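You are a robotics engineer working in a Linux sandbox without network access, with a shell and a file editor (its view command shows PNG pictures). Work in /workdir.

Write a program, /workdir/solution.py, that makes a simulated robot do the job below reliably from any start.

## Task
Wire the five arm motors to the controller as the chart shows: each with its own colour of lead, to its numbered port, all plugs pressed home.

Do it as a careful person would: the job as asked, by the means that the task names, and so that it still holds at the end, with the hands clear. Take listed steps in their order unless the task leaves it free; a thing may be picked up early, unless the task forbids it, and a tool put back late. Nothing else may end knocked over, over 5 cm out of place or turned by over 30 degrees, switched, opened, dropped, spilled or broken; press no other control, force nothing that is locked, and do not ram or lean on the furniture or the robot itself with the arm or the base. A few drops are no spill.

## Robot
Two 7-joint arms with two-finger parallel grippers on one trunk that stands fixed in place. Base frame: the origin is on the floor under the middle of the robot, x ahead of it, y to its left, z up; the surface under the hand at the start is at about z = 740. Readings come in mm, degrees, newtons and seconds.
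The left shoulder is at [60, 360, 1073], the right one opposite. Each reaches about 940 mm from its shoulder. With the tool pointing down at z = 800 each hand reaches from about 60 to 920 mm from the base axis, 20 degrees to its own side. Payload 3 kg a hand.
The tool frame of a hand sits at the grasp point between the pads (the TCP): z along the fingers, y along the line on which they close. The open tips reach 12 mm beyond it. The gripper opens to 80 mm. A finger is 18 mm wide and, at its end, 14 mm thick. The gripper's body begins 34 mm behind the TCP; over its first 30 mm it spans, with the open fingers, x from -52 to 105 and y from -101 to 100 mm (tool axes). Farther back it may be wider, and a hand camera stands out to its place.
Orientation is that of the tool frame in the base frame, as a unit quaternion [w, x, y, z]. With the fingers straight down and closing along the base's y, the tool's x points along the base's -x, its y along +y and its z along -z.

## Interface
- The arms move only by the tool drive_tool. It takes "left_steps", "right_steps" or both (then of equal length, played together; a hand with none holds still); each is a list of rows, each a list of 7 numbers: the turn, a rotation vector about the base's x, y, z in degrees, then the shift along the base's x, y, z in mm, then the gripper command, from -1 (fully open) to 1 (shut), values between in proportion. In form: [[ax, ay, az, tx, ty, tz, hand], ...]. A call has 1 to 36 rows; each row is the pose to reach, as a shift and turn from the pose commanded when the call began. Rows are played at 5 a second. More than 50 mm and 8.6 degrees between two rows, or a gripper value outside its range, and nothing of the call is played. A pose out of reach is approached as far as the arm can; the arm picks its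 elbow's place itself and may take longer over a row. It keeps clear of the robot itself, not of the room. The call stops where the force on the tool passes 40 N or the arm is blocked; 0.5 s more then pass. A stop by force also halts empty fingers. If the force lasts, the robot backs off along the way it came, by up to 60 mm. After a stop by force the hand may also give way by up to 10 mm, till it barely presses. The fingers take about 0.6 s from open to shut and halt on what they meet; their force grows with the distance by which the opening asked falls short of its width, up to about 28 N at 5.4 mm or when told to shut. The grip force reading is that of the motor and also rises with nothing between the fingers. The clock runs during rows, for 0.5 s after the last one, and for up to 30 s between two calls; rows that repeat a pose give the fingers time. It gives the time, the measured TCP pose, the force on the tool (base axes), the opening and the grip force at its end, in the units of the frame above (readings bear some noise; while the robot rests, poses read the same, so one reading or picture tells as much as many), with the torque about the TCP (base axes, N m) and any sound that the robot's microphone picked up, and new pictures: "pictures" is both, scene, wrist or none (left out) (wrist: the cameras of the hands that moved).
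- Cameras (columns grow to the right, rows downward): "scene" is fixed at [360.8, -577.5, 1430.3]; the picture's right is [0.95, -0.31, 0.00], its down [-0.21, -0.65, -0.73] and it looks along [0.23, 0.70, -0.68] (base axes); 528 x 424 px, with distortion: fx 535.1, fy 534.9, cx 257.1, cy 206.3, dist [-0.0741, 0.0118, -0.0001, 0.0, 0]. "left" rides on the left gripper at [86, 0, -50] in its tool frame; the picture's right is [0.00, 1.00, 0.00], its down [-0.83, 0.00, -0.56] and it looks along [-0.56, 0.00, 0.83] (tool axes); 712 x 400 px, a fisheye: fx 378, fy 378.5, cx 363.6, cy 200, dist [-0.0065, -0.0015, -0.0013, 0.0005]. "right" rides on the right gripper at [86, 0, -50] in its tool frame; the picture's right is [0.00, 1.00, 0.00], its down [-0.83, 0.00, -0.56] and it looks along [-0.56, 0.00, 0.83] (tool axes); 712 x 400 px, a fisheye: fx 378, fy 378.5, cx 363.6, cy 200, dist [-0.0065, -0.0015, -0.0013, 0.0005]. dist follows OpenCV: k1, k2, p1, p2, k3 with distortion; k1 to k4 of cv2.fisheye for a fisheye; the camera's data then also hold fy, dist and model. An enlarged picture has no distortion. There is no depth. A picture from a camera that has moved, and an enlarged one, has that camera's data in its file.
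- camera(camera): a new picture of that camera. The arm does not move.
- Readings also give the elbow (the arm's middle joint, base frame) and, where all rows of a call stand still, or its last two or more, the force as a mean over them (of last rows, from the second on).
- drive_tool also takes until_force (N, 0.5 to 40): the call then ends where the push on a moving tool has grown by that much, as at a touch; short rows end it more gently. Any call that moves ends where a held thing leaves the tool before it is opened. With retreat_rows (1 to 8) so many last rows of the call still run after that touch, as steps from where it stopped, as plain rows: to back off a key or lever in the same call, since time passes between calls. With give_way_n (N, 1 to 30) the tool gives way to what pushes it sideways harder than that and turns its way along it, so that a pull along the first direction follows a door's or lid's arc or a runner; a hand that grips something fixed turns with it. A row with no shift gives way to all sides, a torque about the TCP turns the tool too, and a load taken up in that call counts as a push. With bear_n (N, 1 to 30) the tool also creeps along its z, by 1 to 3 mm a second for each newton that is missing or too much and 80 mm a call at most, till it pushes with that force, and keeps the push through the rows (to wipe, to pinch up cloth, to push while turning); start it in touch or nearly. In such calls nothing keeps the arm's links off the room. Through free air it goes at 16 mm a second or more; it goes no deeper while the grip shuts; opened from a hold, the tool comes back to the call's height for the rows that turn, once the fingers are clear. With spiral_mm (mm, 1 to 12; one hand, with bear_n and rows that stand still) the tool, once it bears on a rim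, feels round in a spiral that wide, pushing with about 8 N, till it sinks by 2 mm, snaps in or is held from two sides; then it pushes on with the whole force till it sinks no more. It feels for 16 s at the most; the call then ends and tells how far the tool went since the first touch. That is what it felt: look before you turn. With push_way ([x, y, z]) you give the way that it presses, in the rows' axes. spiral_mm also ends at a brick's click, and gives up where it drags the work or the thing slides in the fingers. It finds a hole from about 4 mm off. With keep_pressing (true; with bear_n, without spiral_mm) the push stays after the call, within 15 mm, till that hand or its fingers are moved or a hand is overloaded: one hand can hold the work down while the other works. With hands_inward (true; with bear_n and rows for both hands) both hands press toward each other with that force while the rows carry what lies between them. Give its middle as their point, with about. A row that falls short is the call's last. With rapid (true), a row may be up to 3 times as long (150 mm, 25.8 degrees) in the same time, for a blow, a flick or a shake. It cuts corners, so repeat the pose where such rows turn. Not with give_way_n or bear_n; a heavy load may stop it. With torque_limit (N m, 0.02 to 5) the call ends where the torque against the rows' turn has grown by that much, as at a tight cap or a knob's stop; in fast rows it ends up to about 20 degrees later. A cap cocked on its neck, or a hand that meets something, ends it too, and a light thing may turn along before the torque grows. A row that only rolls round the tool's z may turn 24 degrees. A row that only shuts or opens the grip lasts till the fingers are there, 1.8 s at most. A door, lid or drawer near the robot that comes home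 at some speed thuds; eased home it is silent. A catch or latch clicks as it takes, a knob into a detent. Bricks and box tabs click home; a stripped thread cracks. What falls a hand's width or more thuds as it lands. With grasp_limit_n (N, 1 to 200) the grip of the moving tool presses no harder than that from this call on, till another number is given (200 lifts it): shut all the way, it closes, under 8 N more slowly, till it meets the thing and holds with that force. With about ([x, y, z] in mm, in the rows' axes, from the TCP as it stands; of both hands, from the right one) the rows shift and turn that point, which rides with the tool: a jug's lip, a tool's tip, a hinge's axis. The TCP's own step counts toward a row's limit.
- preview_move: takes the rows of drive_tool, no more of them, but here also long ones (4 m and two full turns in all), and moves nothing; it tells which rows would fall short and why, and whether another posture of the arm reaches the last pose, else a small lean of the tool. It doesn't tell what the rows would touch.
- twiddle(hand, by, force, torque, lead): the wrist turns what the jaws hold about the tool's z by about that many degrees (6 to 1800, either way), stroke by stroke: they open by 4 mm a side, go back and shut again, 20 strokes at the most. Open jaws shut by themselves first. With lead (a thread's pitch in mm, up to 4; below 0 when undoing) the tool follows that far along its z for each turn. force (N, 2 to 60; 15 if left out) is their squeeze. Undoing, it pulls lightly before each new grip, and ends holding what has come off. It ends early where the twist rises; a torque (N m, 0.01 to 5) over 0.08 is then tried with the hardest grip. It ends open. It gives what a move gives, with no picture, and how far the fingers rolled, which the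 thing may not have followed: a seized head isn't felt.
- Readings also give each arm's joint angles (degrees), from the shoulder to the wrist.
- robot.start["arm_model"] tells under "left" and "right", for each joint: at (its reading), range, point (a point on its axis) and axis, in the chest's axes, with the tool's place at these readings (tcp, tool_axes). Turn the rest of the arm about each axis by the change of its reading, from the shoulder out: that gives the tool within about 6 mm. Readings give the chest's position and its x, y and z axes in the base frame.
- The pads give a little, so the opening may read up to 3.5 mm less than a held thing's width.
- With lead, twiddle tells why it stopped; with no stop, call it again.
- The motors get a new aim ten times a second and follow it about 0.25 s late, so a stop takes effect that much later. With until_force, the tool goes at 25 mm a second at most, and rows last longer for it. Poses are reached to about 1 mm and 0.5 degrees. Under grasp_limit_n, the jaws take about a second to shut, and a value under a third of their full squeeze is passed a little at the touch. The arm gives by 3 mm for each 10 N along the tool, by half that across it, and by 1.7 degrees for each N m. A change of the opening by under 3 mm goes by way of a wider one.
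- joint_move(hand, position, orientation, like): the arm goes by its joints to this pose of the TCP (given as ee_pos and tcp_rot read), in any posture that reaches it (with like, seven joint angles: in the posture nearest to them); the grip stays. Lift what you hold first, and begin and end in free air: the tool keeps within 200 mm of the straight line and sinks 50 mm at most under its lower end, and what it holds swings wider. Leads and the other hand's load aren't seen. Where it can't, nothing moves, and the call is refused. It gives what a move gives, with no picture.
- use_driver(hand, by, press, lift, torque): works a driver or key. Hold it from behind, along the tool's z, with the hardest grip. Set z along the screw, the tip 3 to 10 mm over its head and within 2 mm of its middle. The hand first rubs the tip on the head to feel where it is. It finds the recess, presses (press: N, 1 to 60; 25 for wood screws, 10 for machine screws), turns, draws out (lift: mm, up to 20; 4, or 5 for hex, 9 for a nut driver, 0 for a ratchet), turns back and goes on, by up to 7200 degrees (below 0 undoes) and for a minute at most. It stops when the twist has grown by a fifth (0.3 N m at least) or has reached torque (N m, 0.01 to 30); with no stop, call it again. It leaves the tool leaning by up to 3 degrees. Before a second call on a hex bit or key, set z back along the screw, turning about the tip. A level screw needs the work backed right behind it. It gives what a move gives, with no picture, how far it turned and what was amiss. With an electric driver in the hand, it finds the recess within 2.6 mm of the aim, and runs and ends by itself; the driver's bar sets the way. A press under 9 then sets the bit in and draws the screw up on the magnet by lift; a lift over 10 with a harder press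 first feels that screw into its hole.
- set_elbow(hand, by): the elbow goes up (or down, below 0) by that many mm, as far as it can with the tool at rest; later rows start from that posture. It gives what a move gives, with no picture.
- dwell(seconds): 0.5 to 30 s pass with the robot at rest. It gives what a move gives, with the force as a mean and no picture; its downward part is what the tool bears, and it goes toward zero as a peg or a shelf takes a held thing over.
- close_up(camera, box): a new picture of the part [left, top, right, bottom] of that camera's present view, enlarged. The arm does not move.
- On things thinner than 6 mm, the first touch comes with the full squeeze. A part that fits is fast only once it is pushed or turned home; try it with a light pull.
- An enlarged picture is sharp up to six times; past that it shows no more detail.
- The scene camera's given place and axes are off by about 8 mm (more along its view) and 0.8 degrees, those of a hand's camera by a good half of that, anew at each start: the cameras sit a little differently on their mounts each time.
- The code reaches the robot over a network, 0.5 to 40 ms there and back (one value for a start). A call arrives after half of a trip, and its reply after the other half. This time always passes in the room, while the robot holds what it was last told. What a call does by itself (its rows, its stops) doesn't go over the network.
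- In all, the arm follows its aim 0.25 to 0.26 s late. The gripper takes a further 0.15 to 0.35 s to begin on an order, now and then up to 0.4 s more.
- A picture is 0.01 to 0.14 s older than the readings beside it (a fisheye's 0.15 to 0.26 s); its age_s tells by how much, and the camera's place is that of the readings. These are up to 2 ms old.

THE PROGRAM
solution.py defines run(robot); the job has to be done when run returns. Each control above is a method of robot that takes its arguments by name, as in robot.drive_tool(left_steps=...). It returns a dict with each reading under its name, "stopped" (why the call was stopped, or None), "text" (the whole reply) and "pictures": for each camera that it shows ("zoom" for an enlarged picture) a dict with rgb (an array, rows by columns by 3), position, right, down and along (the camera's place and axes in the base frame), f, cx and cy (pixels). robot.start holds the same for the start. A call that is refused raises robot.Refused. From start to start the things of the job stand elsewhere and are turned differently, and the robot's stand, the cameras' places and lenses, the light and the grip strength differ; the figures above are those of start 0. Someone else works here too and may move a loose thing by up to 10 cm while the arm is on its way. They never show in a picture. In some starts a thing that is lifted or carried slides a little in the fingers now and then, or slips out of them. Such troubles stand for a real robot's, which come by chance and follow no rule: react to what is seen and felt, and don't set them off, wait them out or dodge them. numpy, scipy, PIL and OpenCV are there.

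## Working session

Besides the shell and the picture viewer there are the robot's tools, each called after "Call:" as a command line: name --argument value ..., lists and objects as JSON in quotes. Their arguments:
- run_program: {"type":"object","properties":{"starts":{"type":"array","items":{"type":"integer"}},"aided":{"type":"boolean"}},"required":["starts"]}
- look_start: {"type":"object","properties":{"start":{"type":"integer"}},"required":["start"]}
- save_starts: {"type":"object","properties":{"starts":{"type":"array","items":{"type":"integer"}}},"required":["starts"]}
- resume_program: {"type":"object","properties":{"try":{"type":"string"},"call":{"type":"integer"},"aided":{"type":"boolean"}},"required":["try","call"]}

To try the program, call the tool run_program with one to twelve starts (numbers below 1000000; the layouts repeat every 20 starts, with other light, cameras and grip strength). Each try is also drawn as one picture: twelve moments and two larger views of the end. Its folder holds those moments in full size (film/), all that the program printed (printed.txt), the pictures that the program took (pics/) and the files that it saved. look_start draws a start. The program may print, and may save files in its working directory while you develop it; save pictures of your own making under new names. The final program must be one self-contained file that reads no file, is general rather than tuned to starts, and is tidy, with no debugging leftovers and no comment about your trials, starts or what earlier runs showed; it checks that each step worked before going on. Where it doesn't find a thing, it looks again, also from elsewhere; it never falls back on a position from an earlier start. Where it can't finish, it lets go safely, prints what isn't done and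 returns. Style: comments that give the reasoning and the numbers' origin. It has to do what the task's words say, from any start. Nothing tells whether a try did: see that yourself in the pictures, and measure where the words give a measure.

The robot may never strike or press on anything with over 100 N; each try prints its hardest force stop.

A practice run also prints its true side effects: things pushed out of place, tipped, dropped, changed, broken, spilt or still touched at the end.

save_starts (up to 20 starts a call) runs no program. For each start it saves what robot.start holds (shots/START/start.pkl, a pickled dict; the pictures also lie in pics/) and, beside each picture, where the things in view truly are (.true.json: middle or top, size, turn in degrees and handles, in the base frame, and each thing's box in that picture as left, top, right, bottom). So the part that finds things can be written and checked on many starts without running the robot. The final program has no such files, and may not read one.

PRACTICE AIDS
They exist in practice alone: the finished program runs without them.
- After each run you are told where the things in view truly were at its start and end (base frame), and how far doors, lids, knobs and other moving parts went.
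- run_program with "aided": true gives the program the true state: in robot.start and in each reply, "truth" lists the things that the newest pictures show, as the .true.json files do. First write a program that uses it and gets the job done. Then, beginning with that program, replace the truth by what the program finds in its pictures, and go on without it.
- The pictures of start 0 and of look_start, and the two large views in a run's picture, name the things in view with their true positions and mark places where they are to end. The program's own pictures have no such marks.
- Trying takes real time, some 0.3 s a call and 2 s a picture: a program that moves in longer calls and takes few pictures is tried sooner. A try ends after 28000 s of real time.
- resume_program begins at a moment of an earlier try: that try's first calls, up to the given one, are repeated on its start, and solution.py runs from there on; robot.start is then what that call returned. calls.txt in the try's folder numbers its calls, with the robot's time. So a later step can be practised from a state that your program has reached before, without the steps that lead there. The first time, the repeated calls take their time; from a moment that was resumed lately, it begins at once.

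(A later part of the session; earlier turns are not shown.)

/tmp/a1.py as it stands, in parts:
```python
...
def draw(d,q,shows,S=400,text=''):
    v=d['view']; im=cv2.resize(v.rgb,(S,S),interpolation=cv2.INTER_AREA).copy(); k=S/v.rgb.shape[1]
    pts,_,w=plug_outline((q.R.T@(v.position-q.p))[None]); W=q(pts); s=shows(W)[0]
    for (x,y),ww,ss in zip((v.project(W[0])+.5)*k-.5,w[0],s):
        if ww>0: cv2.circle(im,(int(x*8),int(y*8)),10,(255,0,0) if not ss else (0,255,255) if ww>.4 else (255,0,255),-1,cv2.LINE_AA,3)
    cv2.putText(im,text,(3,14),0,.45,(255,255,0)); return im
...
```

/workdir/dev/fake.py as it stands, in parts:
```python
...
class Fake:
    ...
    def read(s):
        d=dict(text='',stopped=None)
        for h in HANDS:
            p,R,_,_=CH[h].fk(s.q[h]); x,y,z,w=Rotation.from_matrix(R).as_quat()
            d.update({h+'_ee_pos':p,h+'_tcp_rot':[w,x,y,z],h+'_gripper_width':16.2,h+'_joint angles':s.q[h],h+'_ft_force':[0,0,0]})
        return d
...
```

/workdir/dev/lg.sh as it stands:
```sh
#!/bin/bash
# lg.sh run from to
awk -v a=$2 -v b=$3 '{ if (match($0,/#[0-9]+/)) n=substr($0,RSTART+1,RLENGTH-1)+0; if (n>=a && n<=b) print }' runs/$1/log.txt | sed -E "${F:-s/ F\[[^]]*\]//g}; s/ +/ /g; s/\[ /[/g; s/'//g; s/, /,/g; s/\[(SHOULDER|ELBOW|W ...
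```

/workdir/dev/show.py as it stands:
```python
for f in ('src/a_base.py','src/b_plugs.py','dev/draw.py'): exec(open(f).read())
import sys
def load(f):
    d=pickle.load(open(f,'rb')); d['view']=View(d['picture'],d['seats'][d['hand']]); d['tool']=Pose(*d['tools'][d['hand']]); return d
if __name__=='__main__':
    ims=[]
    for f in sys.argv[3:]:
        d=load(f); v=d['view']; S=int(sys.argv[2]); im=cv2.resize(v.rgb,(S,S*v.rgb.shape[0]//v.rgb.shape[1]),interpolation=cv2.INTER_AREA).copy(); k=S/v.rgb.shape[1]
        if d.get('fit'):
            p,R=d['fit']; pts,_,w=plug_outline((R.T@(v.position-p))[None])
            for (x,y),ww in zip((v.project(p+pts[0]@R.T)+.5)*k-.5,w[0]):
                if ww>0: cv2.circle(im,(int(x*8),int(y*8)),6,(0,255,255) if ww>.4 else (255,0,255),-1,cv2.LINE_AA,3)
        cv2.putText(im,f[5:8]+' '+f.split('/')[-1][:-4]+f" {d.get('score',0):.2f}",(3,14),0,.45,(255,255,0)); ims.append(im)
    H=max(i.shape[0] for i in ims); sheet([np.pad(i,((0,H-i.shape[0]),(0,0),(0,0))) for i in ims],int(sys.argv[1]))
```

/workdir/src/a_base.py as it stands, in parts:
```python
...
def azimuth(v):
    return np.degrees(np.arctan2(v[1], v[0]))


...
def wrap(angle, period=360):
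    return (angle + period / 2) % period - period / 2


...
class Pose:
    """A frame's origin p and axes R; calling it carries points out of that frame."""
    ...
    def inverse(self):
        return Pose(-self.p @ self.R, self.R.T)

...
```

View /workdir/runs/040_start317/film.png

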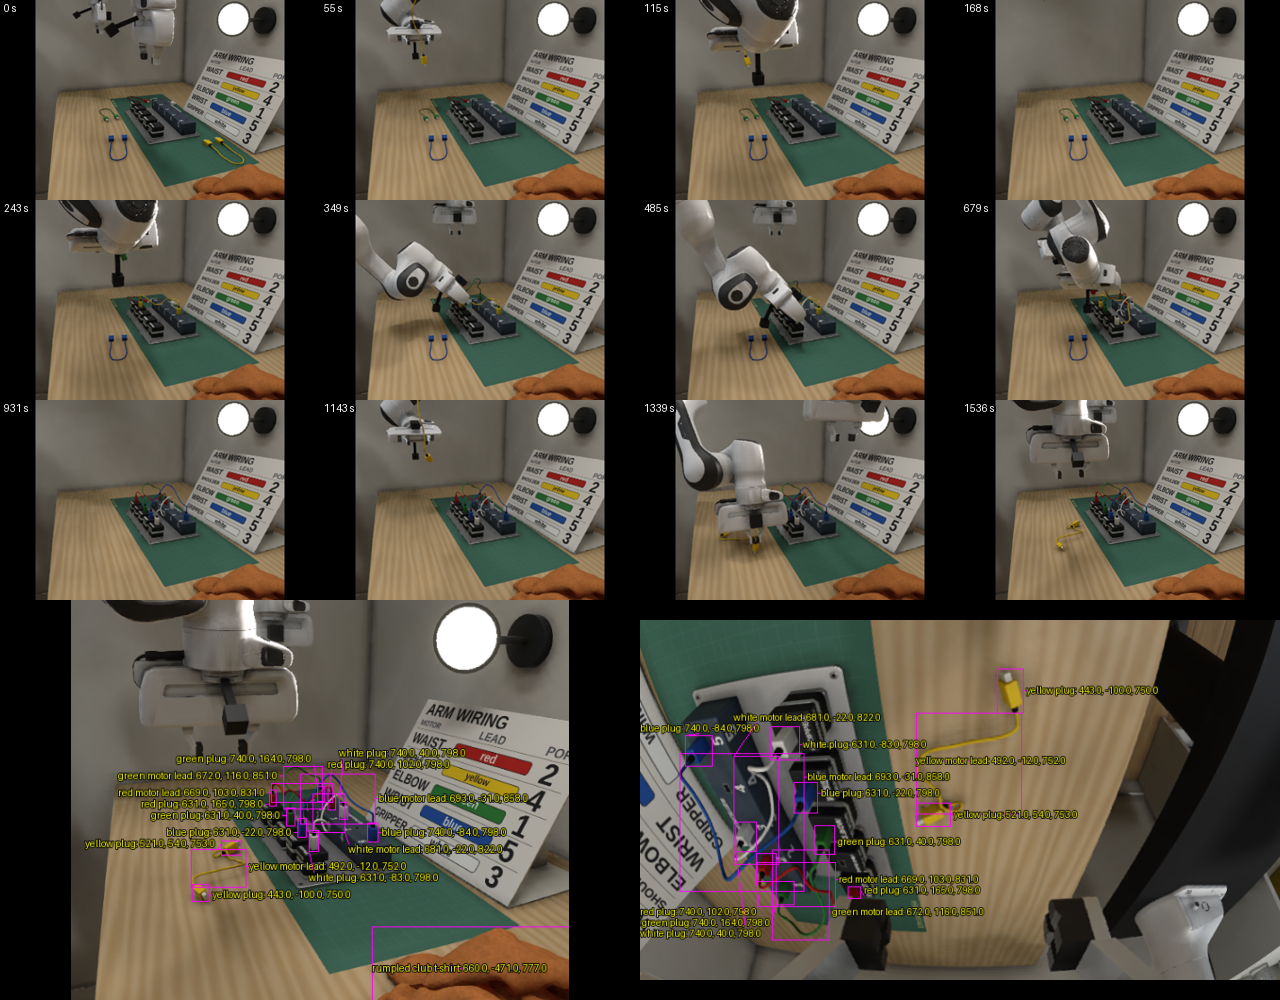

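```bash
cd /workdir && F='s/xxx//' W=260 bash dev/lg.sh 040_start317 262 272; echo; F='s/xxx//' W=260 bash dev/lg.sh 040_start304 60 68; echo; F='s/xxx//' W=260 bash dev/lg.sh 039_start211 107 114; grep -c "slipped" runs/03[4-9]*/printed.txt runs/04*/printed.txt; sed -n '264,272p' runs/040_start317/calls.txt | cut -c1-300
```

```text
 #262 t583.3 n8 r [438.8,91.1,1208.0] F[0.1,0.4,-1.2] w54.4 q[16 -15 29 127 65 36 -70] e-323
 #263 t584.0 n1 r [437.6,91.6,1208.1] F[0.0,-0.1,0.5] w54.4 q[16 -15 29 127 65 36 -70] e-323
 #264 t585.5 n1 r [436.7,91.7,1207.1] F[-0.4,0.3,-0.3] w16.1 q[16 -15 30 127 65 35 -70] e-323
STEP #264 t585.5 red {left: rear,right: slant}  13:34:39
 held #265 0.62 moved [-4.1 0.1 3.8] [0.1 -2.5 -0. ] c [437.3 98.1 1196.2] yaw -16 tilt 9 
 #266 t592.9 n33 l [739.8,103.0,949.0] F[-0.4,-0.5,0.3] w16.2 q[14 39 9 80 -7 61 24] e283 r [585.5,17.5,944.4] F[0.2,0.4,-0.6] w0.0 q[14 20 22 119 109 20 -135] e-285
REGROUP #266 t592.9 red setbacks 1 afresh False {left: rear,right: slant} 
 #267 t594.0 n1 r [585.4,17.5,944.4] F[0.4,0.4,-0.4] w33.9 q[14 20 22 119 109 20 -135] e-285
 #268 t597.7 n16 r [681.9,-259.4,1080.8] F[0.7,0.6,0.0] w33.9 q[7 14 2 99 0 67 -80] e-338
STEP #268 t597.7 red {left: rear,right: None}  13:35:20
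 #269 t604.0 n29 l [455.2,57.3,1398.6] F[1.0,0.0,-0.8] w16.2 q[28 -15 4 92 12 87 -31] e354 r [406.4,-37.5,1249.0] F[0.4,0.1,0.1] w54.2 q[22 -38 10 146 86 45 -97] e-395
 NOTE #269 [heard: pop]
 #270 t606.6 n0 dwell
 hang #271 0.79 guess [440. 90. 1198.] c [472.4 54.2 1177.5] yaw 67 tilt 5 
 #272 t626.3 n0 dwell

 #60 t104.3 n8 l [440.6,-92.1,1209.5] F[-0.9,0.1,-0.8] w54.3 q[10 -17 36 128 66 30 -81] e318
 #61 t105.8 n1 l [440.8,-92.0,1209.5] F[0.6,-0.4,-0.2] w16.7 q[10 -17 36 128 66 30 -80] e318
STEP #61 t105.8 yellow {left: slant,right: rear} [] 13:16:07
 held #62 0.73 moved [-2.2 0.3 2.1] [0.1 -5.8 -0.1] c [443.1 -93.8 1196.7] yaw 12 tilt 11 
 #63 t110.3 n19 l [534.8,11.7,944.4] F[0.3,-0.4,0.9] w1.4 q[9 13 27 130 116 23 -141] e304 r [690.2,-72.3,951.4] F[0.5,0.3,-0.4] w16.3 q[-2 37 33 90 -22 60 37] e-328
REGROUP #63 t110.3 yellow setbacks 1 afresh False {left: slant,right: rear} []
 #64 t111.4 n1 l [534.8,11.7,944.4] F[0.5,-0.1,-0.8] w33.5 q[9 13 27 130 116 23 -141] e304
 #65 t115.1 n16 l [630.8,290.8,1080.8] F[0.5,-0.3,0.1] w33.5 q[-5 4 13 112 -1 64 -82] e353
STEP #65 t115.1 yellow {left: None,right: rear} [] 13:16:27
 #66 t122.6 n35 l [408.4,38.7,1248.5] F[0.6,0.1,-0.8] w53.7 q[11 -39 18 146 90 51 -97] e363 r [424.2,-58.5,1397.2] F[-0.3,-0.3,0.1] w16.3 q[16 -10 12 83 23 105 -81] e-334
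 #67 t125.1 n0 dwell
 hang #68 0.79 guess [440. -90. 1198.] c [447.2 -86.6 1186.2] yaw 65 tilt 9 

 #107 t177.6 n8 r [436.8,88.1,1208.2] F[1.1,-0.4,-0.3] w54.6 q[11 -18 35 129 79 33 -78] e-320
 #108 t178.9 n1 r [436.9,88.1,1208.0] F[0.2,-0.7,0.2] w16.6 q[11 -18 35 129 79 33 -78] e-320
STEP #108 t178.9 green {left: rear,right: slant}  12:45:40
 held #109 0.69 moved [0.1 0.1 -1.3] [-0.1 -1.6 0.2] c [436.1 89.8 1197.1] yaw -19 tilt 14 
 #110 t183.5 n33 l [596.0,94.8,1183.9] F[-0.4,-0.6,0.6] w16.6 q[11 2 15 101 3 71 -29] e321 r [513.7,65.7,1045.3] F[0.9,1.2,0.4] w0.0 q[11 6 34 126 100 18 -115] e-296
 NOTE #110 [stopped in row 20 (right hand): the held thing left the tool; the commanded pose is now the measured one]
REGROUP #110 t183.5 green setbacks 1 afresh False {left: rear,right: slant} 
 #111 t184.8 n1 r [514.3,64.9,1044.7] F[0.4,-0.2,-0.5] w34.2 q[11 6 34 126 100 18 -115] e-296
 #112 t189.1 n19 r [680.6,-311.4,1079.2] F[-1.0,0.4,0.3] w34.2 q[-7 13 13 101 -3 66 -84] e-362
STEP #112 t189.1 green {left: rear,right: None}  12:46:07
 #113 t194.0 n22 l [454.8,58.5,1397.2] F[-0.6,-0.1,-0.9] w16.6 q[14 -16 15 92 15 87 -34] e341 r [409.1,-38.4,1247.9] F[1.3,0.0,0.2] w54.0 q[9 -39 19 145 90 53 -97] e-355
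 hang #114 0.74 guess [440. 90. 1198.] c [425. 90.1 1193.9] yaw 80 tilt 14 
runs/034_start103/printed.txt:0
runs/034_start105/printed.txt:0
runs/034_start108/printed.txt:0
runs/034_start109/printed.txt:0
runs/035_start101/printed.txt:5
runs/035_start102/printed.txt:4
runs/036_start201/printed.txt:0
runs/036_start202/printed.txt:1
runs/036_start210/printed.txt:2
runs/036_start212/printed.txt:0
runs/036_start214/printed.txt:0
runs/036_start215/printed.txt:1
runs/037_start201/printed.txt:0
runs/038_start201/printed.txt:0
runs/038_start202/printed.txt:0
runs/038_start210/printed.txt:0
runs/038_start215/printed.txt:0
runs/039_start204/printed.txt:0
runs/039_start207/printed.txt:0
runs/039_start211/printed.txt:1
runs/039_start216/printed.txt:0
runs/039_start217/printed.txt:0
runs/039_start220/printed.txt:0
runs/040_start304/printed.txt:1
runs/040_start311/printed.txt:0
runs/040_start313/printed.txt:0
runs/040_start317/printed.txt:2
runs/040_start319/printed.txt:0
runs/040_start320/printed.txt:0
264 585.5 s drive_tool
265 585.6 s close_up
266 592.9 s drive_tool
267 594.0 s drive_tool
268 597.7 s drive_tool
269 604.0 s drive_tool
270 606.6 s dwell
271 606.6 s close_up
272 626.3 s dwell
```

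```bash
cd /workdir && cat dev/slip.py | head -30; for d in runs/0[1-4]*; do n=$(grep -c "slipped\|left the tool" $d/printed.txt 2>/dev/null); f=$(grep -c "FORCED\|SLIP" $d/printed.txt 2>/dev/null); [ "$n" != 0 ] && echo $d $n forced=$f; done; for s in 202 210 215; do echo == $s; python3 - <<E
import re
L=[l.split() for l in open('runs/036_start$s/calls.txt') if l[0].isdigit()]
s=''.join({'drive_tool':'d','close_up':'z','camera':'c','joint_move':'j'}[l[3]] for l in L)
print(re.sub('cc','\ncc',s))
E
done
```

```text
# drops a plug unknown to the program: PLANS[parity] = [(colour, phase, nth drive in it, kind of grip, share of rows)]
_D.phase, _D.count, _D.done = None, 0, set()
def _phase(name):
    f = getattr(Job, name)
    def g(self, hand, *a):
        _D.phase, _D.count = name + ''.join(a), 0
        try: return f(self, hand, *a)
        finally: _D.phase = None
    setattr(Job, name, g)
for _n in ('take', 'hand_over', 'set_port', 'set_motor'): _phase(_n)
_drive = Arms.drive
def drive(self, rows, **options):
    job = _D.job; _D.count += 1
    for plan in PLANS[int(job.board is not None and CHOOSE(job))]:
        colour, phase, nth, kind, share = plan
        if (colour, phase, nth) == (job.colour, _D.phase, _D.count) and plan not in _D.done:
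            _D.done.add(plan); hand = [h for h in HANDS if job.kind[h] == kind][0]
            _drive(self, {h: r[:max(1, int(len(r) * share))] for h, r in rows.items()}, **options)
            _log('SLIP', plan, hand, self.pose(hand).p, show=True)
            self.robot.drive_tool(**{hand + '_steps': [[0] * 6 + [0.1]] * 3})
            self.robot.drive_tool(**{hand + '_steps': [[0] * 6 + [1]] * 1})
            _drive(self, {hand: np.zeros((1, 6))})
            return 'the held thing left the tool'
    return _drive(self, rows, **options)
Arms.drive = drive
runs/021_start21 2 forced=0
runs/028_start41 3 forced=3
runs/028_start42 4 forced=4
runs/035_start101 6 forced=4
runs/035_start102 4 forced=4
runs/036_start202 1 forced=0
runs/036_start210 2 forced=0
runs/036_start215 1 forced=0
runs/039_start211 2 forced=0
runs/040_start304 1 forced=0
runs/040_start317 2 forced=0
== 202

ccdzzdzczcdzzdj
ccdcddddddzzdzdzddddddjzzdzdzdzdzdddddzddddddzzdzdzddzdzzddddddzzddddddddddj
ccdcdddddddddd
ccdcdddddjzzdzdzddddzdddddddzzdzdzdzddzdzzddddddddzzdddddddj
ccdcddddddzzzdzddddzdddddddzzdzdzddzdzzdddddddzzdddddddddjj
ccdcddddjzzdzdzdddddzddddddzzdzdzddzdzzdddddddzzddddddddddj
ccdcddddzdzdzddddzddddddzzdzdzdzdzdzdzdzddzdzzddddddddddzzdddddddzzzzzzzzzz
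== 210

ccdzzdzczcdzzdj
ccdcddddzzzdzdzddddzdddddddzzdzdzdzddzdzzdddddddzzdddddddddddj
ccdcddddddzzdzddddzddddddzzdzdzddzdzzddddddddddzzdddddddddj
ccdcddddzdzdzdddddddjzzzzzdzdzdzddddzddddddzzdzdzdzdddzdzzddddddddzzddddddddddddj
ccdcdddddddzzzdzdzddddzddddddddzzdzdzddzdzzddddzzdzddzdjdddzzzdzdzddzdzzdddddddzzddddddddddddj
ccdcddddzzzdzdzddddzdddddddzzdzdzddzdzzddddddddzzddddddddzzzzzzzzzzzzdzzzzddddddjdddzzdzdzddzdzzddddddzzdddddddddddddzzzzzzzzzzzdzzzz
== 215

ccdzzdzczcdzzdj
ccdcddddzzdzdzdzdzdddddjzzzdzdzddddzddddddzzdzdzddzdzzddddddzzdddddddddddj
ccdcddddzzdzdzddddzddddddzzdzdzddzddddzzdzdzddzdzzdddddddddzzddddddddddj
ccdcddddzdzdzddddzddddddzzdzdzddzdzzddddddddzzddddddddj
ccdcdddddzzzdzdzdzddddzddddddzzdzdzddzdzzddddddzzdddddddddj
ccdcddddzzzdzdzddddzddddddzzdzdzddzdzzdddddddzzddddddddzzzzzzzzzzdzz
```

```bash
cd /workdir && export OMP_NUM_THREADS=1 OPENBLAS_NUM_THREADS=1; ls runs/040_start317/*held*; python3 dev/show.py 3 500 runs/040_start317/265_held* runs/040_start304/062_held* runs/039_start211/109_held* runs/040_start317/075_held* runs/040_start317/140_held* runs/040_start317/281_held*
```

```text
runs/040_start317/056_held_yellow.pkl
runs/040_start317/075_held_yellow.pkl
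runs/040_start317/079_held_yellow.pkl
runs/040_start317/087_held_yellow.pkl
runs/040_start317/120_held_green.pkl
runs/040_start317/140_held_green.pkl
runs/040_start317/143_held_green.pkl
runs/040_start317/151_held_green.pkl
runs/040_start317/181_held_white.pkl
runs/040_start317/200_held_white.pkl
runs/040_start317/203_held_white.pkl
runs/040_start317/213_held_white.pkl
runs/040_start317/245_held_red.pkl
runs/040_start317/265_held_red.pkl
runs/040_start317/281_held_red.pkl
runs/040_start317/284_held_red.pkl
runs/040_start317/293_held_red.pkl
runs/040_start317/326_held_blue.pkl
runs/040_start317/351_held_blue.pkl
runs/040_start317/354_held_blue.pkl
runs/040_start317/367_held_blue.pkl
runs/040_start317/485_held_yellow.pkl
runs/040_start317/501_held_yellow.pkl
runs/040_start317/504_held_yellow.pkl
```

View /workdir/m.png

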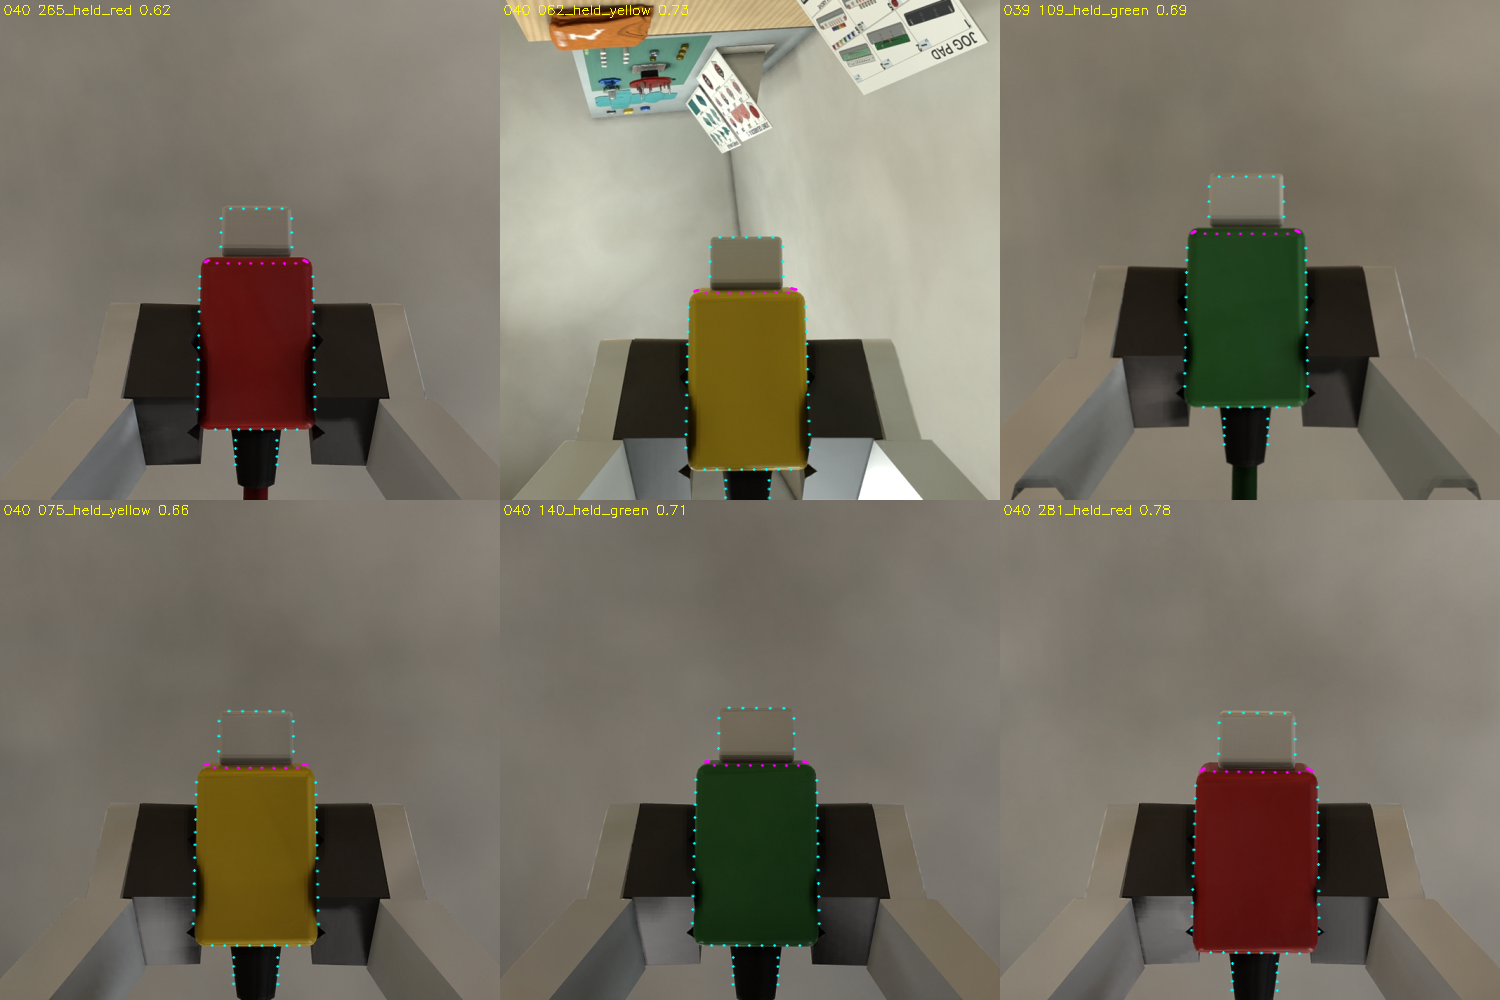

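```bash
cd /workdir && export OMP_NUM_THREADS=1 OPENBLAS_NUM_THREADS=1; cat > /tmp/h3.py <<'E'
for f in ('src/a_base.py','src/b_plugs.py','dev/draw.py'): exec(open(f).read())
import glob,re
np.set_printoptions(precision=0,suppress=True,linewidth=200)
rows=[]
for d in sorted(glob.glob('runs/03[2-9]_*')+glob.glob('runs/04*')):
    try: L=open(d+'/log.txt').read()
    except: continue
    for m in re.finditer(r"STEP #(\d+) t\S+ (\w+) \{'left': '(rear|slant)', 'right': '(rear|slant)'\}[^\n]*\n([^\n]*)\n([^\n]*)\n([^\n]*)\n",L):
        n=int(m[1])+1; f=glob.glob(f'{d}/{n:03d}_held*')
        if not f: continue
        D=pickle.load(open(f[0],'rb')); rear='left' if m[3]=='rear' else 'right'
        T=Pose(*D['tools'][rear]); q=Pose(*D['fit'])
        F=re.findall(r'F\[([^\]]*)\]',m[6]); w=re.findall(r' w([\d.]+)',m[6])
        if len(w)<2: continue
        rel=T.inverse()(q([0,0,-24]))
        rows.append((np.linalg.norm(rel),f"{d[5:]} {n} {m[2]:6} {rear:5} rel {rel} yaw {wrap(azimuth(T.R[:,1])-90):.0f} w {w} F {[round(float(np.linalg.norm(eval(x))),1) for x in F]} {'SLIP' if min(map(float,w))<10 else ''} {'forced' if 'SLIP' in m[7] else ''}"))
for r in sorted(rows): print(f'{r[0]:.0f}',r[1])
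E
python3 /tmp/h3.py
```

```text
186 032_start64 68 white  right rel [ 84. -34. 162.] yaw 154 w ['16.7', '16.2'] F [0.7, 0.7]  
188 032_start71 64 white  right rel [ 91. -27. 162.] yaw 177 w ['16.2', '16.0'] F [1.2, 1.3]  
188 038_start210 305 blue   right rel [ 89.  17. 165.] yaw 177 w ['16.9', '16.2'] F [0.7, 0.3]  
188 034_start108 202 white  right rel [ 88. -13. 166.] yaw 174 w ['16.5', '16.3'] F [1.2, 0.2]  
189 039_start220 144 green  left  rel [ 93. -16. 163.] yaw -166 w ['16.2', '16.5'] F [1.1, 1.0]  
189 040_start313 206 white  left  rel [103.   5. 158.] yaw -49 w ['16.0', '16.6'] F [0.4, 0.5]  
189 039_start211 203 white  right rel [ 95. -19. 163.] yaw -175 w ['16.6', '16.5'] F [0.3, 1.4]  
190 038_start202 191 white  left  rel [ 97. -16. 162.] yaw -171 w ['16.3', '16.3'] F [0.8, 0.7]  
190 040_start311 209 white  right rel [ 94. -26. 162.] yaw -176 w ['16.7', '16.2'] F [0.4, 1.2]  
190 040_start317 200 white  left  rel [ 97. -20. 162.] yaw -169 w ['16.3', '16.8'] F [0.6, 0.5]  
190 040_start320 143 green  left  rel [ 97. -18. 162.] yaw -171 w ['16.5', '16.5'] F [0.5, 0.8]  
190 040_start320 208 white  left  rel [ 89. -17. 167.] yaw -175 w ['16.3', '16.3'] F [1.1, 0.4]  
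190 035_start101 226 white  right rel [ 95. -28. 162.] yaw -178 w ['16.0', '16.1'] F [0.5, 1.1]  
190 035_start102 464 red    left  rel [ 99.  19. 161.] yaw -40 w ['16.0', '16.6'] F [1.4, 0.5]  
190 033_start86 184 white  right rel [ 96. -29. 162.] yaw -178 w ['16.6', '16.2'] F [0.8, 0.5]  
190 040_start319 153 green  left  rel [ 97.  20. 162.] yaw -37 w ['16.0', '16.3'] F [0.7, 1.1]  
190 034_start109 204 white  left  rel [ 98.  19. 162.] yaw -36 w ['16.5', '16.7'] F [0.5, 0.3]  
190 033_start99 133 green  left  rel [ 98.  17. 162.] yaw -35 w ['16.2', '16.3'] F [0.7, 1.0]  
190 039_start216 181 white  left  rel [ 98.  17. 162.] yaw -37 w ['16.3', '16.8'] F [1.0, 1.0]  
190 034_start108 125 green  left  rel [ 97.  20. 163.] yaw -37 w ['16.5', '16.3'] F [1.3, 0.6]  
190 039_start211 109 green  left  rel [ 99. -18. 162.] yaw -170 w ['16.6', '0.0'] F [0.9, 1.6] SLIP 
190 040_start319 79 yellow left  rel [ 85. -35. 167.] yaw -39 w ['16.4', '16.4'] F [0.6, 1.0]  
190 039_start207 181 white  right rel [ 98. -21. 162.] yaw -169 w ['16.6', '16.5'] F [0.3, 1.0]  
190 038_start210 113 green  left  rel [ 98.  17. 162.] yaw -41 w ['16.6', '16.8'] F [0.9, 0.6]  
191 034_start103 121 green  left  rel [100. -16. 162.] yaw -171 w ['16.3', '16.3'] F [0.8, 1.4]  
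191 039_start216 237 red    left  rel [ 97. -22. 163.] yaw -171 w ['16.4', '16.7'] F [0.6, 0.6]  
191 035_start102 556 blue   left  rel [ 78.  37. 170.] yaw -155 w ['16.3', '16.6'] F [0.2, 0.4]  
191 040_start319 226 white  left  rel [ 99.  18. 162.] yaw -40 w ['16.5', '16.6'] F [0.6, 0.3]  
191 040_start304 324 red    left  rel [102. -16. 161.] yaw -174 w ['16.4', '16.5'] F [1.3, 0.8]  
191 039_start211 261 red    left  rel [100.  20. 161.] yaw -41 w ['16.6', '16.8'] F [1.7, 0.9]  
191 033_start86 114 green  left  rel [ 97. -19. 163.] yaw -174 w ['16.2', '16.5'] F [0.8, 0.6]  
191 038_start202 127 green  left  rel [102. -16. 161.] yaw -161 w ['16.2', '16.6'] F [1.3, 0.9]  
191 038_start210 237 red    left  rel [100.  19. 162.] yaw -32 w ['16.3', '16.6'] F [0.6, 0.7]  
191 040_start317 140 green  left  rel [103.  15. 161.] yaw -51 w ['16.3', '16.4'] F [1.5, 1.1]  
191 040_start320 274 red    left  rel [100.  20. 162.] yaw -27 w ['16.2', '16.5'] F [1.4, 0.5]  
191 034_start103 255 red    left  rel [100.  20. 162.] yaw -34 w ['16.5', '16.3'] F [0.3, 0.8]  
191 040_start319 288 red    left  rel [ 99.  21. 162.] yaw -49 w ['16.3', '16.7'] F [0.5, 0.3]  
191 039_start217 192 white  left  rel [ 99. -17. 163.] yaw -168 w ['16.3', '16.4'] F [1.2, 0.9]  
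191 040_start311 126 green  left  rel [ 99. -21. 162.] yaw -175 w ['16.4', '16.5'] F [0.6, 0.6]  
191 033_start99 71 yellow left  rel [ 95. -28. 164.] yaw -18 w ['16.3', '16.1'] F [1.1, 0.4]  
191 039_start216 125 green  left  rel [102.  17. 161.] yaw -45 w ['16.5', '16.4'] F [0.3, 0.8]  
191 033_start99 194 white  left  rel [101.  19. 162.] yaw -44 w ['16.0', '16.4'] F [1.0, 0.8]  
191 039_start204 193 white  right rel [ 94.  20. 166.] yaw 28 w ['16.3', '15.8'] F [0.6, 0.7]  
191 034_start108 261 red    left  rel [ 97.  18. 164.] yaw -34 w ['16.6', '16.4'] F [1.1, 0.6]  
192 039_start204 248 red    left  rel [ 99.  20. 163.] yaw -40 w ['16.1', '16.4'] F [0.7, 0.8]  
192 040_start304 150 green  left  rel [ 98. -18. 163.] yaw -168 w ['16.2', '16.2'] F [0.6, 0.9]  
192 038_start201 264 red    left  rel [ 99. -18. 163.] yaw -164 w ['16.2', '16.6'] F [1.2, 0.7]  
192 038_start201 116 green  left  rel [102.  18. 162.] yaw -47 w ['16.6', '16.4'] F [0.8, 1.0]  
192 038_start202 253 red    left  rel [101.  19. 162.] yaw -57 w ['16.1', '16.7'] F [1.4, 0.9]  
192 035_start102 161 green  left  rel [102.  21. 161.] yaw -39 w ['16.3', '16.8'] F [1.4, 0.5]  
192 035_start101 136 green  left  rel [100.  24. 162.] yaw -37 w ['15.8', '16.6'] F [0.8, 1.6]  
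192 040_start313 145 green  left  rel [ 99. -15. 164.] yaw -164 w ['16.1', '16.1'] F [1.0, 0.3]  
192 040_start320 81 yellow left  rel [ 84.  33. 169.] yaw -153 w ['16.3', '16.7'] F [1.1, 1.5]  
192 038_start210 181 white  right rel [ 97.  28. 163.] yaw 4 w ['16.6', '16.5'] F [0.7, 0.8]  
192 034_start108 319 blue   right rel [ 96. -23. 165.] yaw 33 w ['16.7', '16.3'] F [0.6, 0.7]  
192 034_start105 132 green  left  rel [101. -19. 162.] yaw -167 w ['16.5', '16.4'] F [0.9, 0.6]  
192 039_start207 235 red    left  rel [101.  20. 162.] yaw -37 w ['16.6', '16.8'] F [0.6, 0.8]  
192 033_start99 251 red    left  rel [102.  19. 162.] yaw -43 w ['16.1', '16.1'] F [0.7, 0.6]  
192 035_start101 80 yellow right rel [102.  18. 162.] yaw -32 w ['16.5', '16.3'] F [1.4, 1.7]  
192 038_start215 114 green  left  rel [100. -17. 163.] yaw -161 w ['16.5', '16.2'] F [1.0, 1.6]  
192 040_start317 351 blue   right rel [ 98. -21. 164.] yaw 32 w ['16.5', '16.4'] F [0.4, 1.0]  
192 039_start217 253 red    left  rel [101. -19. 162.] yaw -168 w ['16.3', '16.7'] F [1.6, 0.5]  
192 038_start215 170 white  left  rel [ 98. -17. 164.] yaw -167 w ['16.0', '16.6'] F [0.6, 0.9]  
192 039_start216 68 yellow left  rel [ 97.  26. 164.] yaw 176 w ['16.5', '16.6'] F [0.3, 0.9]  
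192 040_start313 274 red    left  rel [102.  16. 162.] yaw -48 w ['16.1', '16.4'] F [0.4, 0.8]  
192 034_start109 146 green  left  rel [105.  23. 159.] yaw -42 w ['16.3', '16.6'] F [0.4, 1.1]  
192 040_start304 62 yellow right rel [ 98. -17. 165.] yaw 62 w ['1.4', '16.3'] F [1.0, 0.7] SLIP 
193 039_start220 199 white  left  rel [105. -18. 161.] yaw -165 w ['16.4', '16.5'] F [1.2, 0.9]  
193 035_start101 156 green  left  rel [ 97.  14. 166.] yaw -45 w ['15.8', '16.6'] F [1.2, 1.0]  
193 039_start204 115 green  left  rel [103. -18. 162.] yaw -162 w ['15.8', '16.5'] F [0.9, 0.7]  
193 039_start207 109 green  left  rel [100. -17. 164.] yaw -171 w ['16.3', '16.6'] F [0.6, 0.6]  
193 035_start102 103 yellow left  rel [ 82. -30. 172.] yaw 159 w ['16.2', '16.6'] F [1.2, 1.4]  
193 039_start217 137 green  left  rel [100.  18. 164.] yaw -46 w ['16.0', '16.5'] F [0.8, 1.0]  
193 038_start215 58 yellow left  rel [ 93.  29. 166.] yaw 177 w ['16.1', '16.2'] F [0.7, 0.4]  
193 035_start101 279 red    left  rel [100. -18. 164.] yaw -165 w ['16.1', '16.4'] F [0.8, 0.5]  
193 038_start201 53 yellow right rel [ 97. -18. 166.] yaw 31 w ['16.5', '16.0'] F [1.1, 0.7]  
193 034_start109 261 red    left  rel [101.  20. 163.] yaw -36 w ['16.4', '16.8'] F [1.3, 0.9]  
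193 040_start317 265 red    left  rel [101. -27. 162.] yaw -169 w ['16.2', '0.0'] F [0.7, 0.7] SLIP 
193 040_start311 272 red    left  rel [104.  22. 161.] yaw -33 w ['16.4', '16.7'] F [0.7, 0.9]  
193 039_start220 260 red    left  rel [102.  17. 163.] yaw -58 w ['16.4', '16.7'] F [0.9, 0.8]  
194 039_start211 50 yellow right rel [ 94. -24. 168.] yaw 37 w ['16.7', '16.4'] F [0.4, 0.9]  
194 039_start217 314 blue   right rel [ 97. -23. 166.] yaw 35 w ['16.5', '16.3'] F [0.5, 0.8]  
194 032_start71 123 blue   right rel [ 98.  22. 165.] yaw 171 w ['16.5', '15.8'] F [0.9, 0.7]  
194 040_start313 80 yellow left  rel [ 93.  30. 167.] yaw 179 w ['15.7', '16.6'] F [0.9, 1.0]  
194 035_start102 66 yellow left  rel [ 97.  29. 165.] yaw 173 w ['16.4', '16.4'] F [0.5, 0.9]  
194 035_start102 517 blue   right rel [101. -20. 164.] yaw 47 w ['16.7', '16.1'] F [0.9, 1.1]  forced
194 034_start103 310 blue   right rel [100.  19. 165.] yaw 166 w ['16.6', '16.2'] F [0.6, 0.7]  
194 039_start211 122 green  left  rel [ 96. -18. 167.] yaw -175 w ['16.6', '16.5'] F [0.7, 0.5]  
194 039_start207 293 blue   right rel [100. -22. 165.] yaw 33 w ['16.5', '16.2'] F [0.5, 1.0]  
194 034_start105 77 yellow left  rel [ 96.  28. 166.] yaw 179 w ['16.2', '16.4'] F [0.3, 1.2]  
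194 034_start105 259 red    left  rel [104.  18. 163.] yaw -60 w ['16.3', '16.5'] F [1.2, 0.7]  
194 038_start202 68 yellow left  rel [ 97.  25. 166.] yaw 170 w ['16.0', '16.5'] F [0.2, 0.7]  
194 040_start317 75 yellow left  rel [ 96.  25. 167.] yaw 164 w ['16.1', '16.5'] F [0.5, 0.6]  
194 038_start201 201 white  right rel [106. -21. 161.] yaw -143 w ['16.5', '16.1'] F [1.0, 0.7]  
194 040_start311 352 blue   right rel [100.  20. 165.] yaw 170 w ['16.6', '16.6'] F [1.4, 0.6]  
195 038_start215 227 red    left  rel [103.  15. 164.] yaw -54 w ['15.8', '16.4'] F [1.0, 0.4]  
195 038_start215 284 blue   right rel [100.  18. 166.] yaw 161 w ['16.3', '16.0'] F [0.5, 0.9]  
195 034_start109 90 yellow left  rel [ 97.  26. 167.] yaw 161 w ['16.4', '16.9'] F [0.8, 0.5]  
195 039_start217 72 yellow left  rel [ 97.  26. 167.] yaw 163 w ['16.2', '16.5'] F [1.5, 0.1]  
195 039_start204 301 blue   right rel [ 99.  18. 166.] yaw 164 w ['16.5', '16.2'] F [0.4, 0.7]  
195 039_start216 290 blue   right rel [101.  22. 165.] yaw 170 w ['16.8', '16.5'] F [0.6, 0.5]  
195 034_start105 320 blue   right rel [103.  21. 164.] yaw 168 w ['16.7', '16.1'] F [1.0, 2.2]  
195 032_start64 125 blue   right rel [102.  19. 165.] yaw 170 w ['16.7', '16.4'] F [0.7, 0.5]  
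195 038_start202 315 blue   right rel [102. -23. 165.] yaw 33 w ['16.4', '16.1'] F [0.9, 1.3]  
195 040_start313 340 blue   right rel [100.  22. 166.] yaw 168 w ['16.3', '16.1'] F [0.7, 0.7]  
195 034_start103 56 yellow right rel [102. -16. 166.] yaw 52 w ['16.4', '16.2'] F [0.7, 0.9]  
195 034_start105 198 white  left  rel [108. -13. 162.] yaw 35 w ['16.1', '16.3'] F [0.5, 0.6]  
195 039_start211 318 blue   right rel [102.  19. 165.] yaw 167 w ['16.5', '16.2'] F [0.4, 0.1]  
195 038_start201 324 blue   right rel [101. -22. 166.] yaw 36 w ['16.3', '15.9'] F [0.9, 0.9]  
195 040_start311 57 yellow right rel [101. -19. 166.] yaw 42 w ['16.9', '16.4'] F [0.6, 1.0]  
195 034_start108 59 yellow right rel [ 98. -20. 168.] yaw 36 w ['16.6', '16.5'] F [0.5, 0.9]  
196 040_start304 389 blue   right rel [102.  22. 165.] yaw 169 w ['16.7', '16.1'] F [1.1, 0.5]  
196 035_start101 554 blue   right rel [ 90. -38. 170.] yaw 145 w ['16.4', '15.9'] F [1.3, 0.4]  
196 033_start86 241 red    left  rel [105. -28. 163.] yaw -171 w ['16.3', '16.5'] F [0.8, 0.9]  
196 033_start86 298 blue   right rel [104.  23. 165.] yaw 169 w ['16.5', '16.5'] F [0.6, 0.8]  
196 039_start220 317 blue   right rel [110. -23. 161.] yaw 68 w ['16.4', '16.2'] F [1.2, 1.2]  
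197 038_start210 53 yellow right rel [103. -19. 167.] yaw 47 w ['16.8', '16.4'] F [0.5, 1.3]  
197 040_start304 80 yellow right rel [ 94. -11. 173.] yaw 58 w ['16.6', '16.3'] F [0.6, 0.8]  
197 033_start99 315 blue   right rel [109.  11. 164.] yaw -35 w ['16.6', '16.0'] F [0.6, 0.7]  
197 039_start220 81 yellow left  rel [ 96.  26. 170.] yaw 167 w ['16.4', '16.5'] F [0.4, 0.4]  
198 039_start207 55 yellow right rel [102. -16. 169.] yaw 43 w ['16.5', '16.1'] F [0.6, 0.5]  
198 033_start86 58 yellow right rel [106. -22. 166.] yaw 32 w ['16.3', '16.4'] F [0.8, 1.3]  
198 040_start320 343 blue   right rel [114. -15. 161.] yaw 71 w ['16.4', '16.4'] F [2.1, 0.2]  
198 035_start102 194 green  left  rel [101.  13. 170.] yaw -47 w ['16.4', '16.6'] F [0.7, 0.7]  
199 039_start204 57 yellow right rel [ 99. -16. 172.] yaw 60 w ['16.6', '16.0'] F [0.4, 0.5]  
199 034_start109 324 blue   right rel [110. -26. 164.] yaw 51 w ['16.8', '16.5'] F [0.5, 0.4]  
200 040_start319 374 blue   right rel [104.   4. 171.] yaw -39 w ['16.6', '16.3'] F [0.9, 0.7]  
200 040_start304 226 white  right rel [ 84. -21. 180.] yaw 135 w ['16.4', '15.9'] F [0.7, 0.9]  
203 034_start103 196 white  right rel [ 91.  19. 180.] yaw 90 w ['16.2', '16.1'] F [0.9, 0.4]  
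207 035_start102 601 yellow left  rel [112.  -6. 174.] yaw -72 w ['16.5', '16.6'] F [0.5, 0.6]  
208 040_start317 501 yellow left  rel [ 84. -23. 189.] yaw -115 w ['16.5', '16.4'] F [1.5, 1.6]  
209 040_start317 281 red    left  rel [ 85. -16. 191.] yaw -147 w ['16.2', '16.6'] F [1.0, 0.5]  
```

```bash
cd /workdir && export OMP_NUM_THREADS=1 OPENBLAS_NUM_THREADS=1; R=runs/040_start317; F='s/xxx//' W=230 bash dev/lg.sh 040_start317 392 452 | grep -v dwell; ls $R/film; ls $R/pics | head -5;  python3 dev/show.py 4 400 $R/271_hang* $R/281_held* $R/300_lying* $R/301_lying* $R/381_home* $R/382_home* $R/390_home* $R/391_home* $(ls $R/4[0-4]*_hang* | head -8)
```

```text
 #392 t855.6 n13 l [680.6,339.3,1079.1] F[-0.3,-0.5,0.4] w79.7 q[-6 12 8 101 -2 66 -87] e361 r [681.9,-259.7,1080.2] F[0.7,-0.5,0.1] w79.8 q[6 14 4 99 -1 68 -80] e-338
STEP #392 t855.6 yellow {left: None,right: None}  13:46:11
 #393 t860.9 n24 l [740.3,-21.8,832.7] F[-0.4,-0.6,0.1] w34.3 q[27 61 4 58 -4 61 31] e213 r [682.6,-258.9,1079.5] F[0.0,0.1,-0.4] w79.8 q[6 14 4 99 -1 68 -80] e-339
 #394 t862.8 n7 {until_force: 7} l [741.3,-21.6,812.6] F[-0.6,0.0,0.2] w34.3 q[27 64 4 56 -4 60 31] e211
 #395 t864.0 n1 l [741.2,-21.7,812.6] F[0.4,0.3,0.4] w0.1 q[27 64 4 56 -4 60 31] e211
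REGROUP #395 t864.0 yellow setbacks 1 afresh False {left: None,right: None} 
 #396 t865.1 n1 l [741.3,-21.7,812.7] F[0.5,0.0,0.1] w34.2 q[27 64 4 56 -4 60 31] e211
 #397 t870.0 n22 l [680.2,341.7,1080.2] F[0.2,0.6,0.1] w34.2 q[-9 12 11 101 -2 66 -87] e368
 #398 t871.4 n1 r [682.7,-258.7,1079.9] F[0.0,-0.3,-0.2] w33.9 q[6 14 4 99 -1 67 -80] e-338
 #399 t872.3 n2 r [682.7,-258.8,1078.8] F[0.1,0.1,0.2] w33.9 q[5 14 4 99 -1 67 -80] e-341
STEP #399 t872.3 yellow {left: None,right: None}  13:46:37
 #400 t877.6 n24 l [632.2,102.3,834.4] F[-0.4,-0.7,0.6] w34.2 q[14 33 11 110 -9 38 30] e288 r [681.6,-258.7,1080.7] F[0.4,0.2,-0.4] w33.9 q[6 14 4 99 -1 68 -80] e-338
 #401 t879.8 n8 {until_force: 7} l [631.5,103.4,813.9] F[-0.5,0.5,1.3] w34.0 q[15 35 10 110 -10 36 31] e283
 #402 t880.7 n1 l [631.1,102.9,813.7] F[-0.2,-1.6,2.3] w16.4 q[15 35 10 110 -10 36 31] e283
 #403 t883.8 n13 l [630.3,103.4,838.4] F[-0.6,0.4,0.3] w16.4 q[14 32 10 110 -9 38 30] e285
 NOTE #403 [heard: pop]
STEP #403 t883.8 yellow {left: rear,right: None}  13:47:09
 #404 t890.4 n30 l [455.6,59.0,1398.1] F[0.4,0.1,-0.1] w16.4 q[27 -15 5 92 12 87 -32] e354 r [407.7,-38.4,1247.6] F[0.1,-0.5,-0.5] w53.8 q[22 -37 10 146 86 45 -97] e-394
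 hang #406 0.51 guess [440. 90. 1198.] c [445.1 46.1 1205.8] yaw -35 tilt 40 
 hang #408 0.73 guess [440. 90. 1198.] c [434.9 15.6 1199.5] yaw -31 tilt 46 
 hang #410 0.56 guess [440. 90. 1198.] c [444.9 45.5 1205.7] yaw -38 tilt 41 
 hang #412 0.54 guess [440. 90. 1198.] c [444.9 45.8 1205.7] yaw -37 tilt 41 
 #413 t960.9 n34 l [432.9,69.7,1388.2] F[-1.1,1.0,-0.5] w16.4 q[34 15 6 47 -1 138 -178] e262 r [415.0,18.2,1214.7] F[-0.1,0.0,-0.1] w53.8 q[24 -28 14 144 115 44 -146] e-371
 hang #415 0.74 guess [436.4 86.1 1196. ] c [427.5 120.2 1188.8] yaw -3 tilt 46 
REGROUP #415 t961.9 yellow setbacks 2 afresh False {left: rear,right: None} 
 #416 t964.0 n1 r [415.1,18.2,1214.7] F[0.9,0.3,0.1] w33.6 q[24 -28 14 144 114 45 -146] e-371
 #417 t968.4 n19 r [683.3,-258.6,1079.7] F[0.5,0.6,0.4] w33.6 q[1 14 9 99 -3 67 -79] e-343
STEP #417 t968.4 yellow {left: rear,right: None}  13:51:12
 #418 t974.1 n26 l [424.7,58.1,1397.6] F[-0.5,-1.2,0.2] w16.3 q[28 -10 2 83 21 104 -80] e343 r [408.1,-37.8,1248.1] F[0.1,-0.5,0.2] w53.5 q[16 -38 14 145 88 48 -97] e-374
 hang #420 0.70 guess [440. 90. 1198.] c [375.7 50.6 1199.5] yaw -82 tilt 49 
 hang #422 0.71 guess [440. 90. 1198.] c [375.7 50.3 1199.5] yaw -81 tilt 48 
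 #423 t1008.8 n28 l [423.6,43.9,1403.6] F[0.2,0.1,-0.6] w16.3 q[31 26 10 27 9 145 -146] e236 r [412.5,1.2,1215.9] F[-0.1,-0.8,-0.6] w53.5 q[18 -31 18 148 119 49 -142] e-367
REGROUP #423 t1008.8 yellow setbacks 3 afresh True {left: rear,right: None} 
 #424 t1010.1 n1 r [412.7,1.7,1216.0] F[0.7,0.8,0.3] w33.8 q[18 -31 18 148 119 49 -142] e-366
 #425 t1014.5 n19 r [679.5,-265.9,1084.8] F[-0.5,-1.3,0.5] w33.8 q[-3 14 12 99 -3 68 -80] e-349
 #426 t1021.6 n33 l [480.1,-127.8,785.3] F[0.6,-0.3,-0.7] w16.3 q[37 40 12 110 -1 24 -44] e189
 #427 t1022.7 n1 l [480.1,-127.7,785.3] F[-0.3,-0.2,0.7] w50.2 q[37 40 12 110 -1 24 -44] e190
 #428 t1025.1 n9 l [477.4,-127.1,981.8] F[-0.4,0.0,-0.8] w50.2 q[34 18 16 111 3 44 -44] e243
STEP #428 t1025.1 yellow {left: None,right: None}  13:53:38
 #429 t1028.8 n16 l [682.0,341.5,1082.0] F[0.4,0.6,-0.8] w50.2 q[4 12 -2 101 0 67 -88] e354 r [682.0,-262.1,1082.8] F[-0.7,-1.2,0.5] w50.0 q[-2 14 12 98 -3 68 -79] e-345
 lying #430 0.3s [(0.97,427,11,164)] | true []
 lying #431 0.4s [(1.08,442,-165,-22)] | true []
 #432 t1035.0 n16 l [681.8,341.5,1081.0] F[-0.2,0.3,-0.1] w50.2 q[4 12 -2 101 0 66 -88] e354 r [445.8,-168.6,847.4] F[0.7,0.1,-0.3] w50.0 q[4 9 20 146 8 32 -140] e-323
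 lying #433 0.2s [(1.25,443,-165,-22)] | true []
 lying #433 0.2s [] | true []
 lying #433 0.2s [] | true []
 lying #433 0.2s [] | true []
 lying #433 1.2s [] | true []
 #434 t1039.2 n7 r [443.9,-165.6,778.2] F[0.1,0.5,0.4] w27.7 q[6 21 17 144 2 23 -136] e-314
 #435 t1041.3 n8 {until_force: 7} r [439.5,-164.3,757.3] F[-0.4,-0.5,-0.5] w27.7 q[7 24 17 144 1 19 -136] e-312
 #436 t1042.4 n1 r [439.6,-164.3,757.3] F[-0.5,0.7,0.0] w16.7 q[7 24 17 144 1 19 -136] e-312
STEP #436 t1042.4 yellow {left: None,right: any}  13:54:04
 #437 t1049.0 n30 l [480.6,132.3,1048.6] F[0.6,-0.8,-0.2] w54.3 q[7 -8 2 145 82 70 -134] e353 r [479.4,-62.5,1253.2] F[-0.5,-0.9,0.1] w16.7 q[-6 -5 42 95 -5 95 -54] e-308
 #438 t1050.5 n0 joint_move r [479.5,-62.7,1252.7] F[0.5,-0.3,-0.4] w16.7 q[22 -4 15 95 -7 95 -53] e-316
 hang #440 0.53 guess [480. 0. 998.] c [504.7 -46.1 1009.1] yaw 3 tilt 46 
 hang #442 0.54 guess [480. 0. 998.] c [504.8 -46.6 1009.1] yaw 3 tilt 46 
 #443 t1085.5 n19 l [480.1,67.8,969.0] F[0.0,0.3,-0.3] w54.3 q[12 24 -2 138 105 103 -189] e322 r [452.7,-13.6,1239.9] F[1.0,0.3,-0.2] w16.6 q[25 -2 19 95 -7 93 -52] e-307
 hang #445 0.37 guess [476.5 4.5 995.6] c [403.5 -34.4 1025.5] yaw 41 tilt 56 
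REGROUP #445 t1086.6 yellow setbacks 4 afresh False {left: None,right: any} 
 #446 t1090.9 n1 l [480.1,67.8,968.9] F[-0.5,0.0,-0.1] w34.3 q[12 24 -2 138 105 103 -189] e322
 #447 t1095.8 n22 l [681.1,339.8,1080.5] F[-0.3,0.3,0.0] w34.3 q[12 12 -12 101 3 66 -90] e345
STEP #447 t1095.8 yellow {left: None,right: any}  13:55:51
 #448 t1100.5 n21 l [479.6,132.5,1048.0] F[-0.3,0.2,0.2] w54.2 q[16 -9 -7 145 82 69 -134] e360 r [506.0,-56.8,1252.6] F[0.0,0.3,0.8] w16.6 q[22 -2 15 94 -9 90 -77] e-314
 hang #450 0.34 guess [480. 0. 998.] c [491. 70.1 1063.8] yaw 12 tilt 100 
REGROUP #450 t1103.1 yellow setbacks 5 afresh False {left: None,right: any} 
 #451 t1109.9 n1 l [479.6,132.5,1048.0] F[0.1,1.0,0.0] w34.4 q[16 -9 -7 145 82 69 -134] e360
 #452 t1113.7 n16 l [681.7,341.3,1079.6] F[-0.4,-0.1,-0.1] w34.4 q[11 13 -10 101 2 67 -90] e346
STEP #452 t1113.7 yellow {left: None,right: any}  13:56:32
00_0s.png
01_55s.png
02_115s.png
03_168s.png
04_243s.png
05_349s.png
06_485s.png
07_679s.png
08_931s.png
09_1143s.png
10_1339s.png
11_1536s.png
000_left.json
000_left.png
000_right.json
000_right.png
000_scene.jsonTraceback (most recent call last):
  File "/workdir/dev/show.py", line 8, in <module>
    d=load(f); v=d['view']; S=int(sys.argv[2]); im=cv2.resize(v.rgb,(S,S*v.rgb.shape[0]//v.rgb.shape[1]),interpolation=cv2.INTER_AREA).copy(); k=S/v.rgb.shape[1]
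  File "/workdir/dev/show.py", line 4, in load
    d=pickle.load(open(f,'rb')); d['view']=View(d['picture'],d['seats'][d['hand']]); d['tool']=Pose(*d['tools'][d['hand']]); return d
                  ~~~~^^^^^^^^
FileNotFoundError: [Errno 2] No such file or directory: 'runs/040_start317/300_lying*'
```

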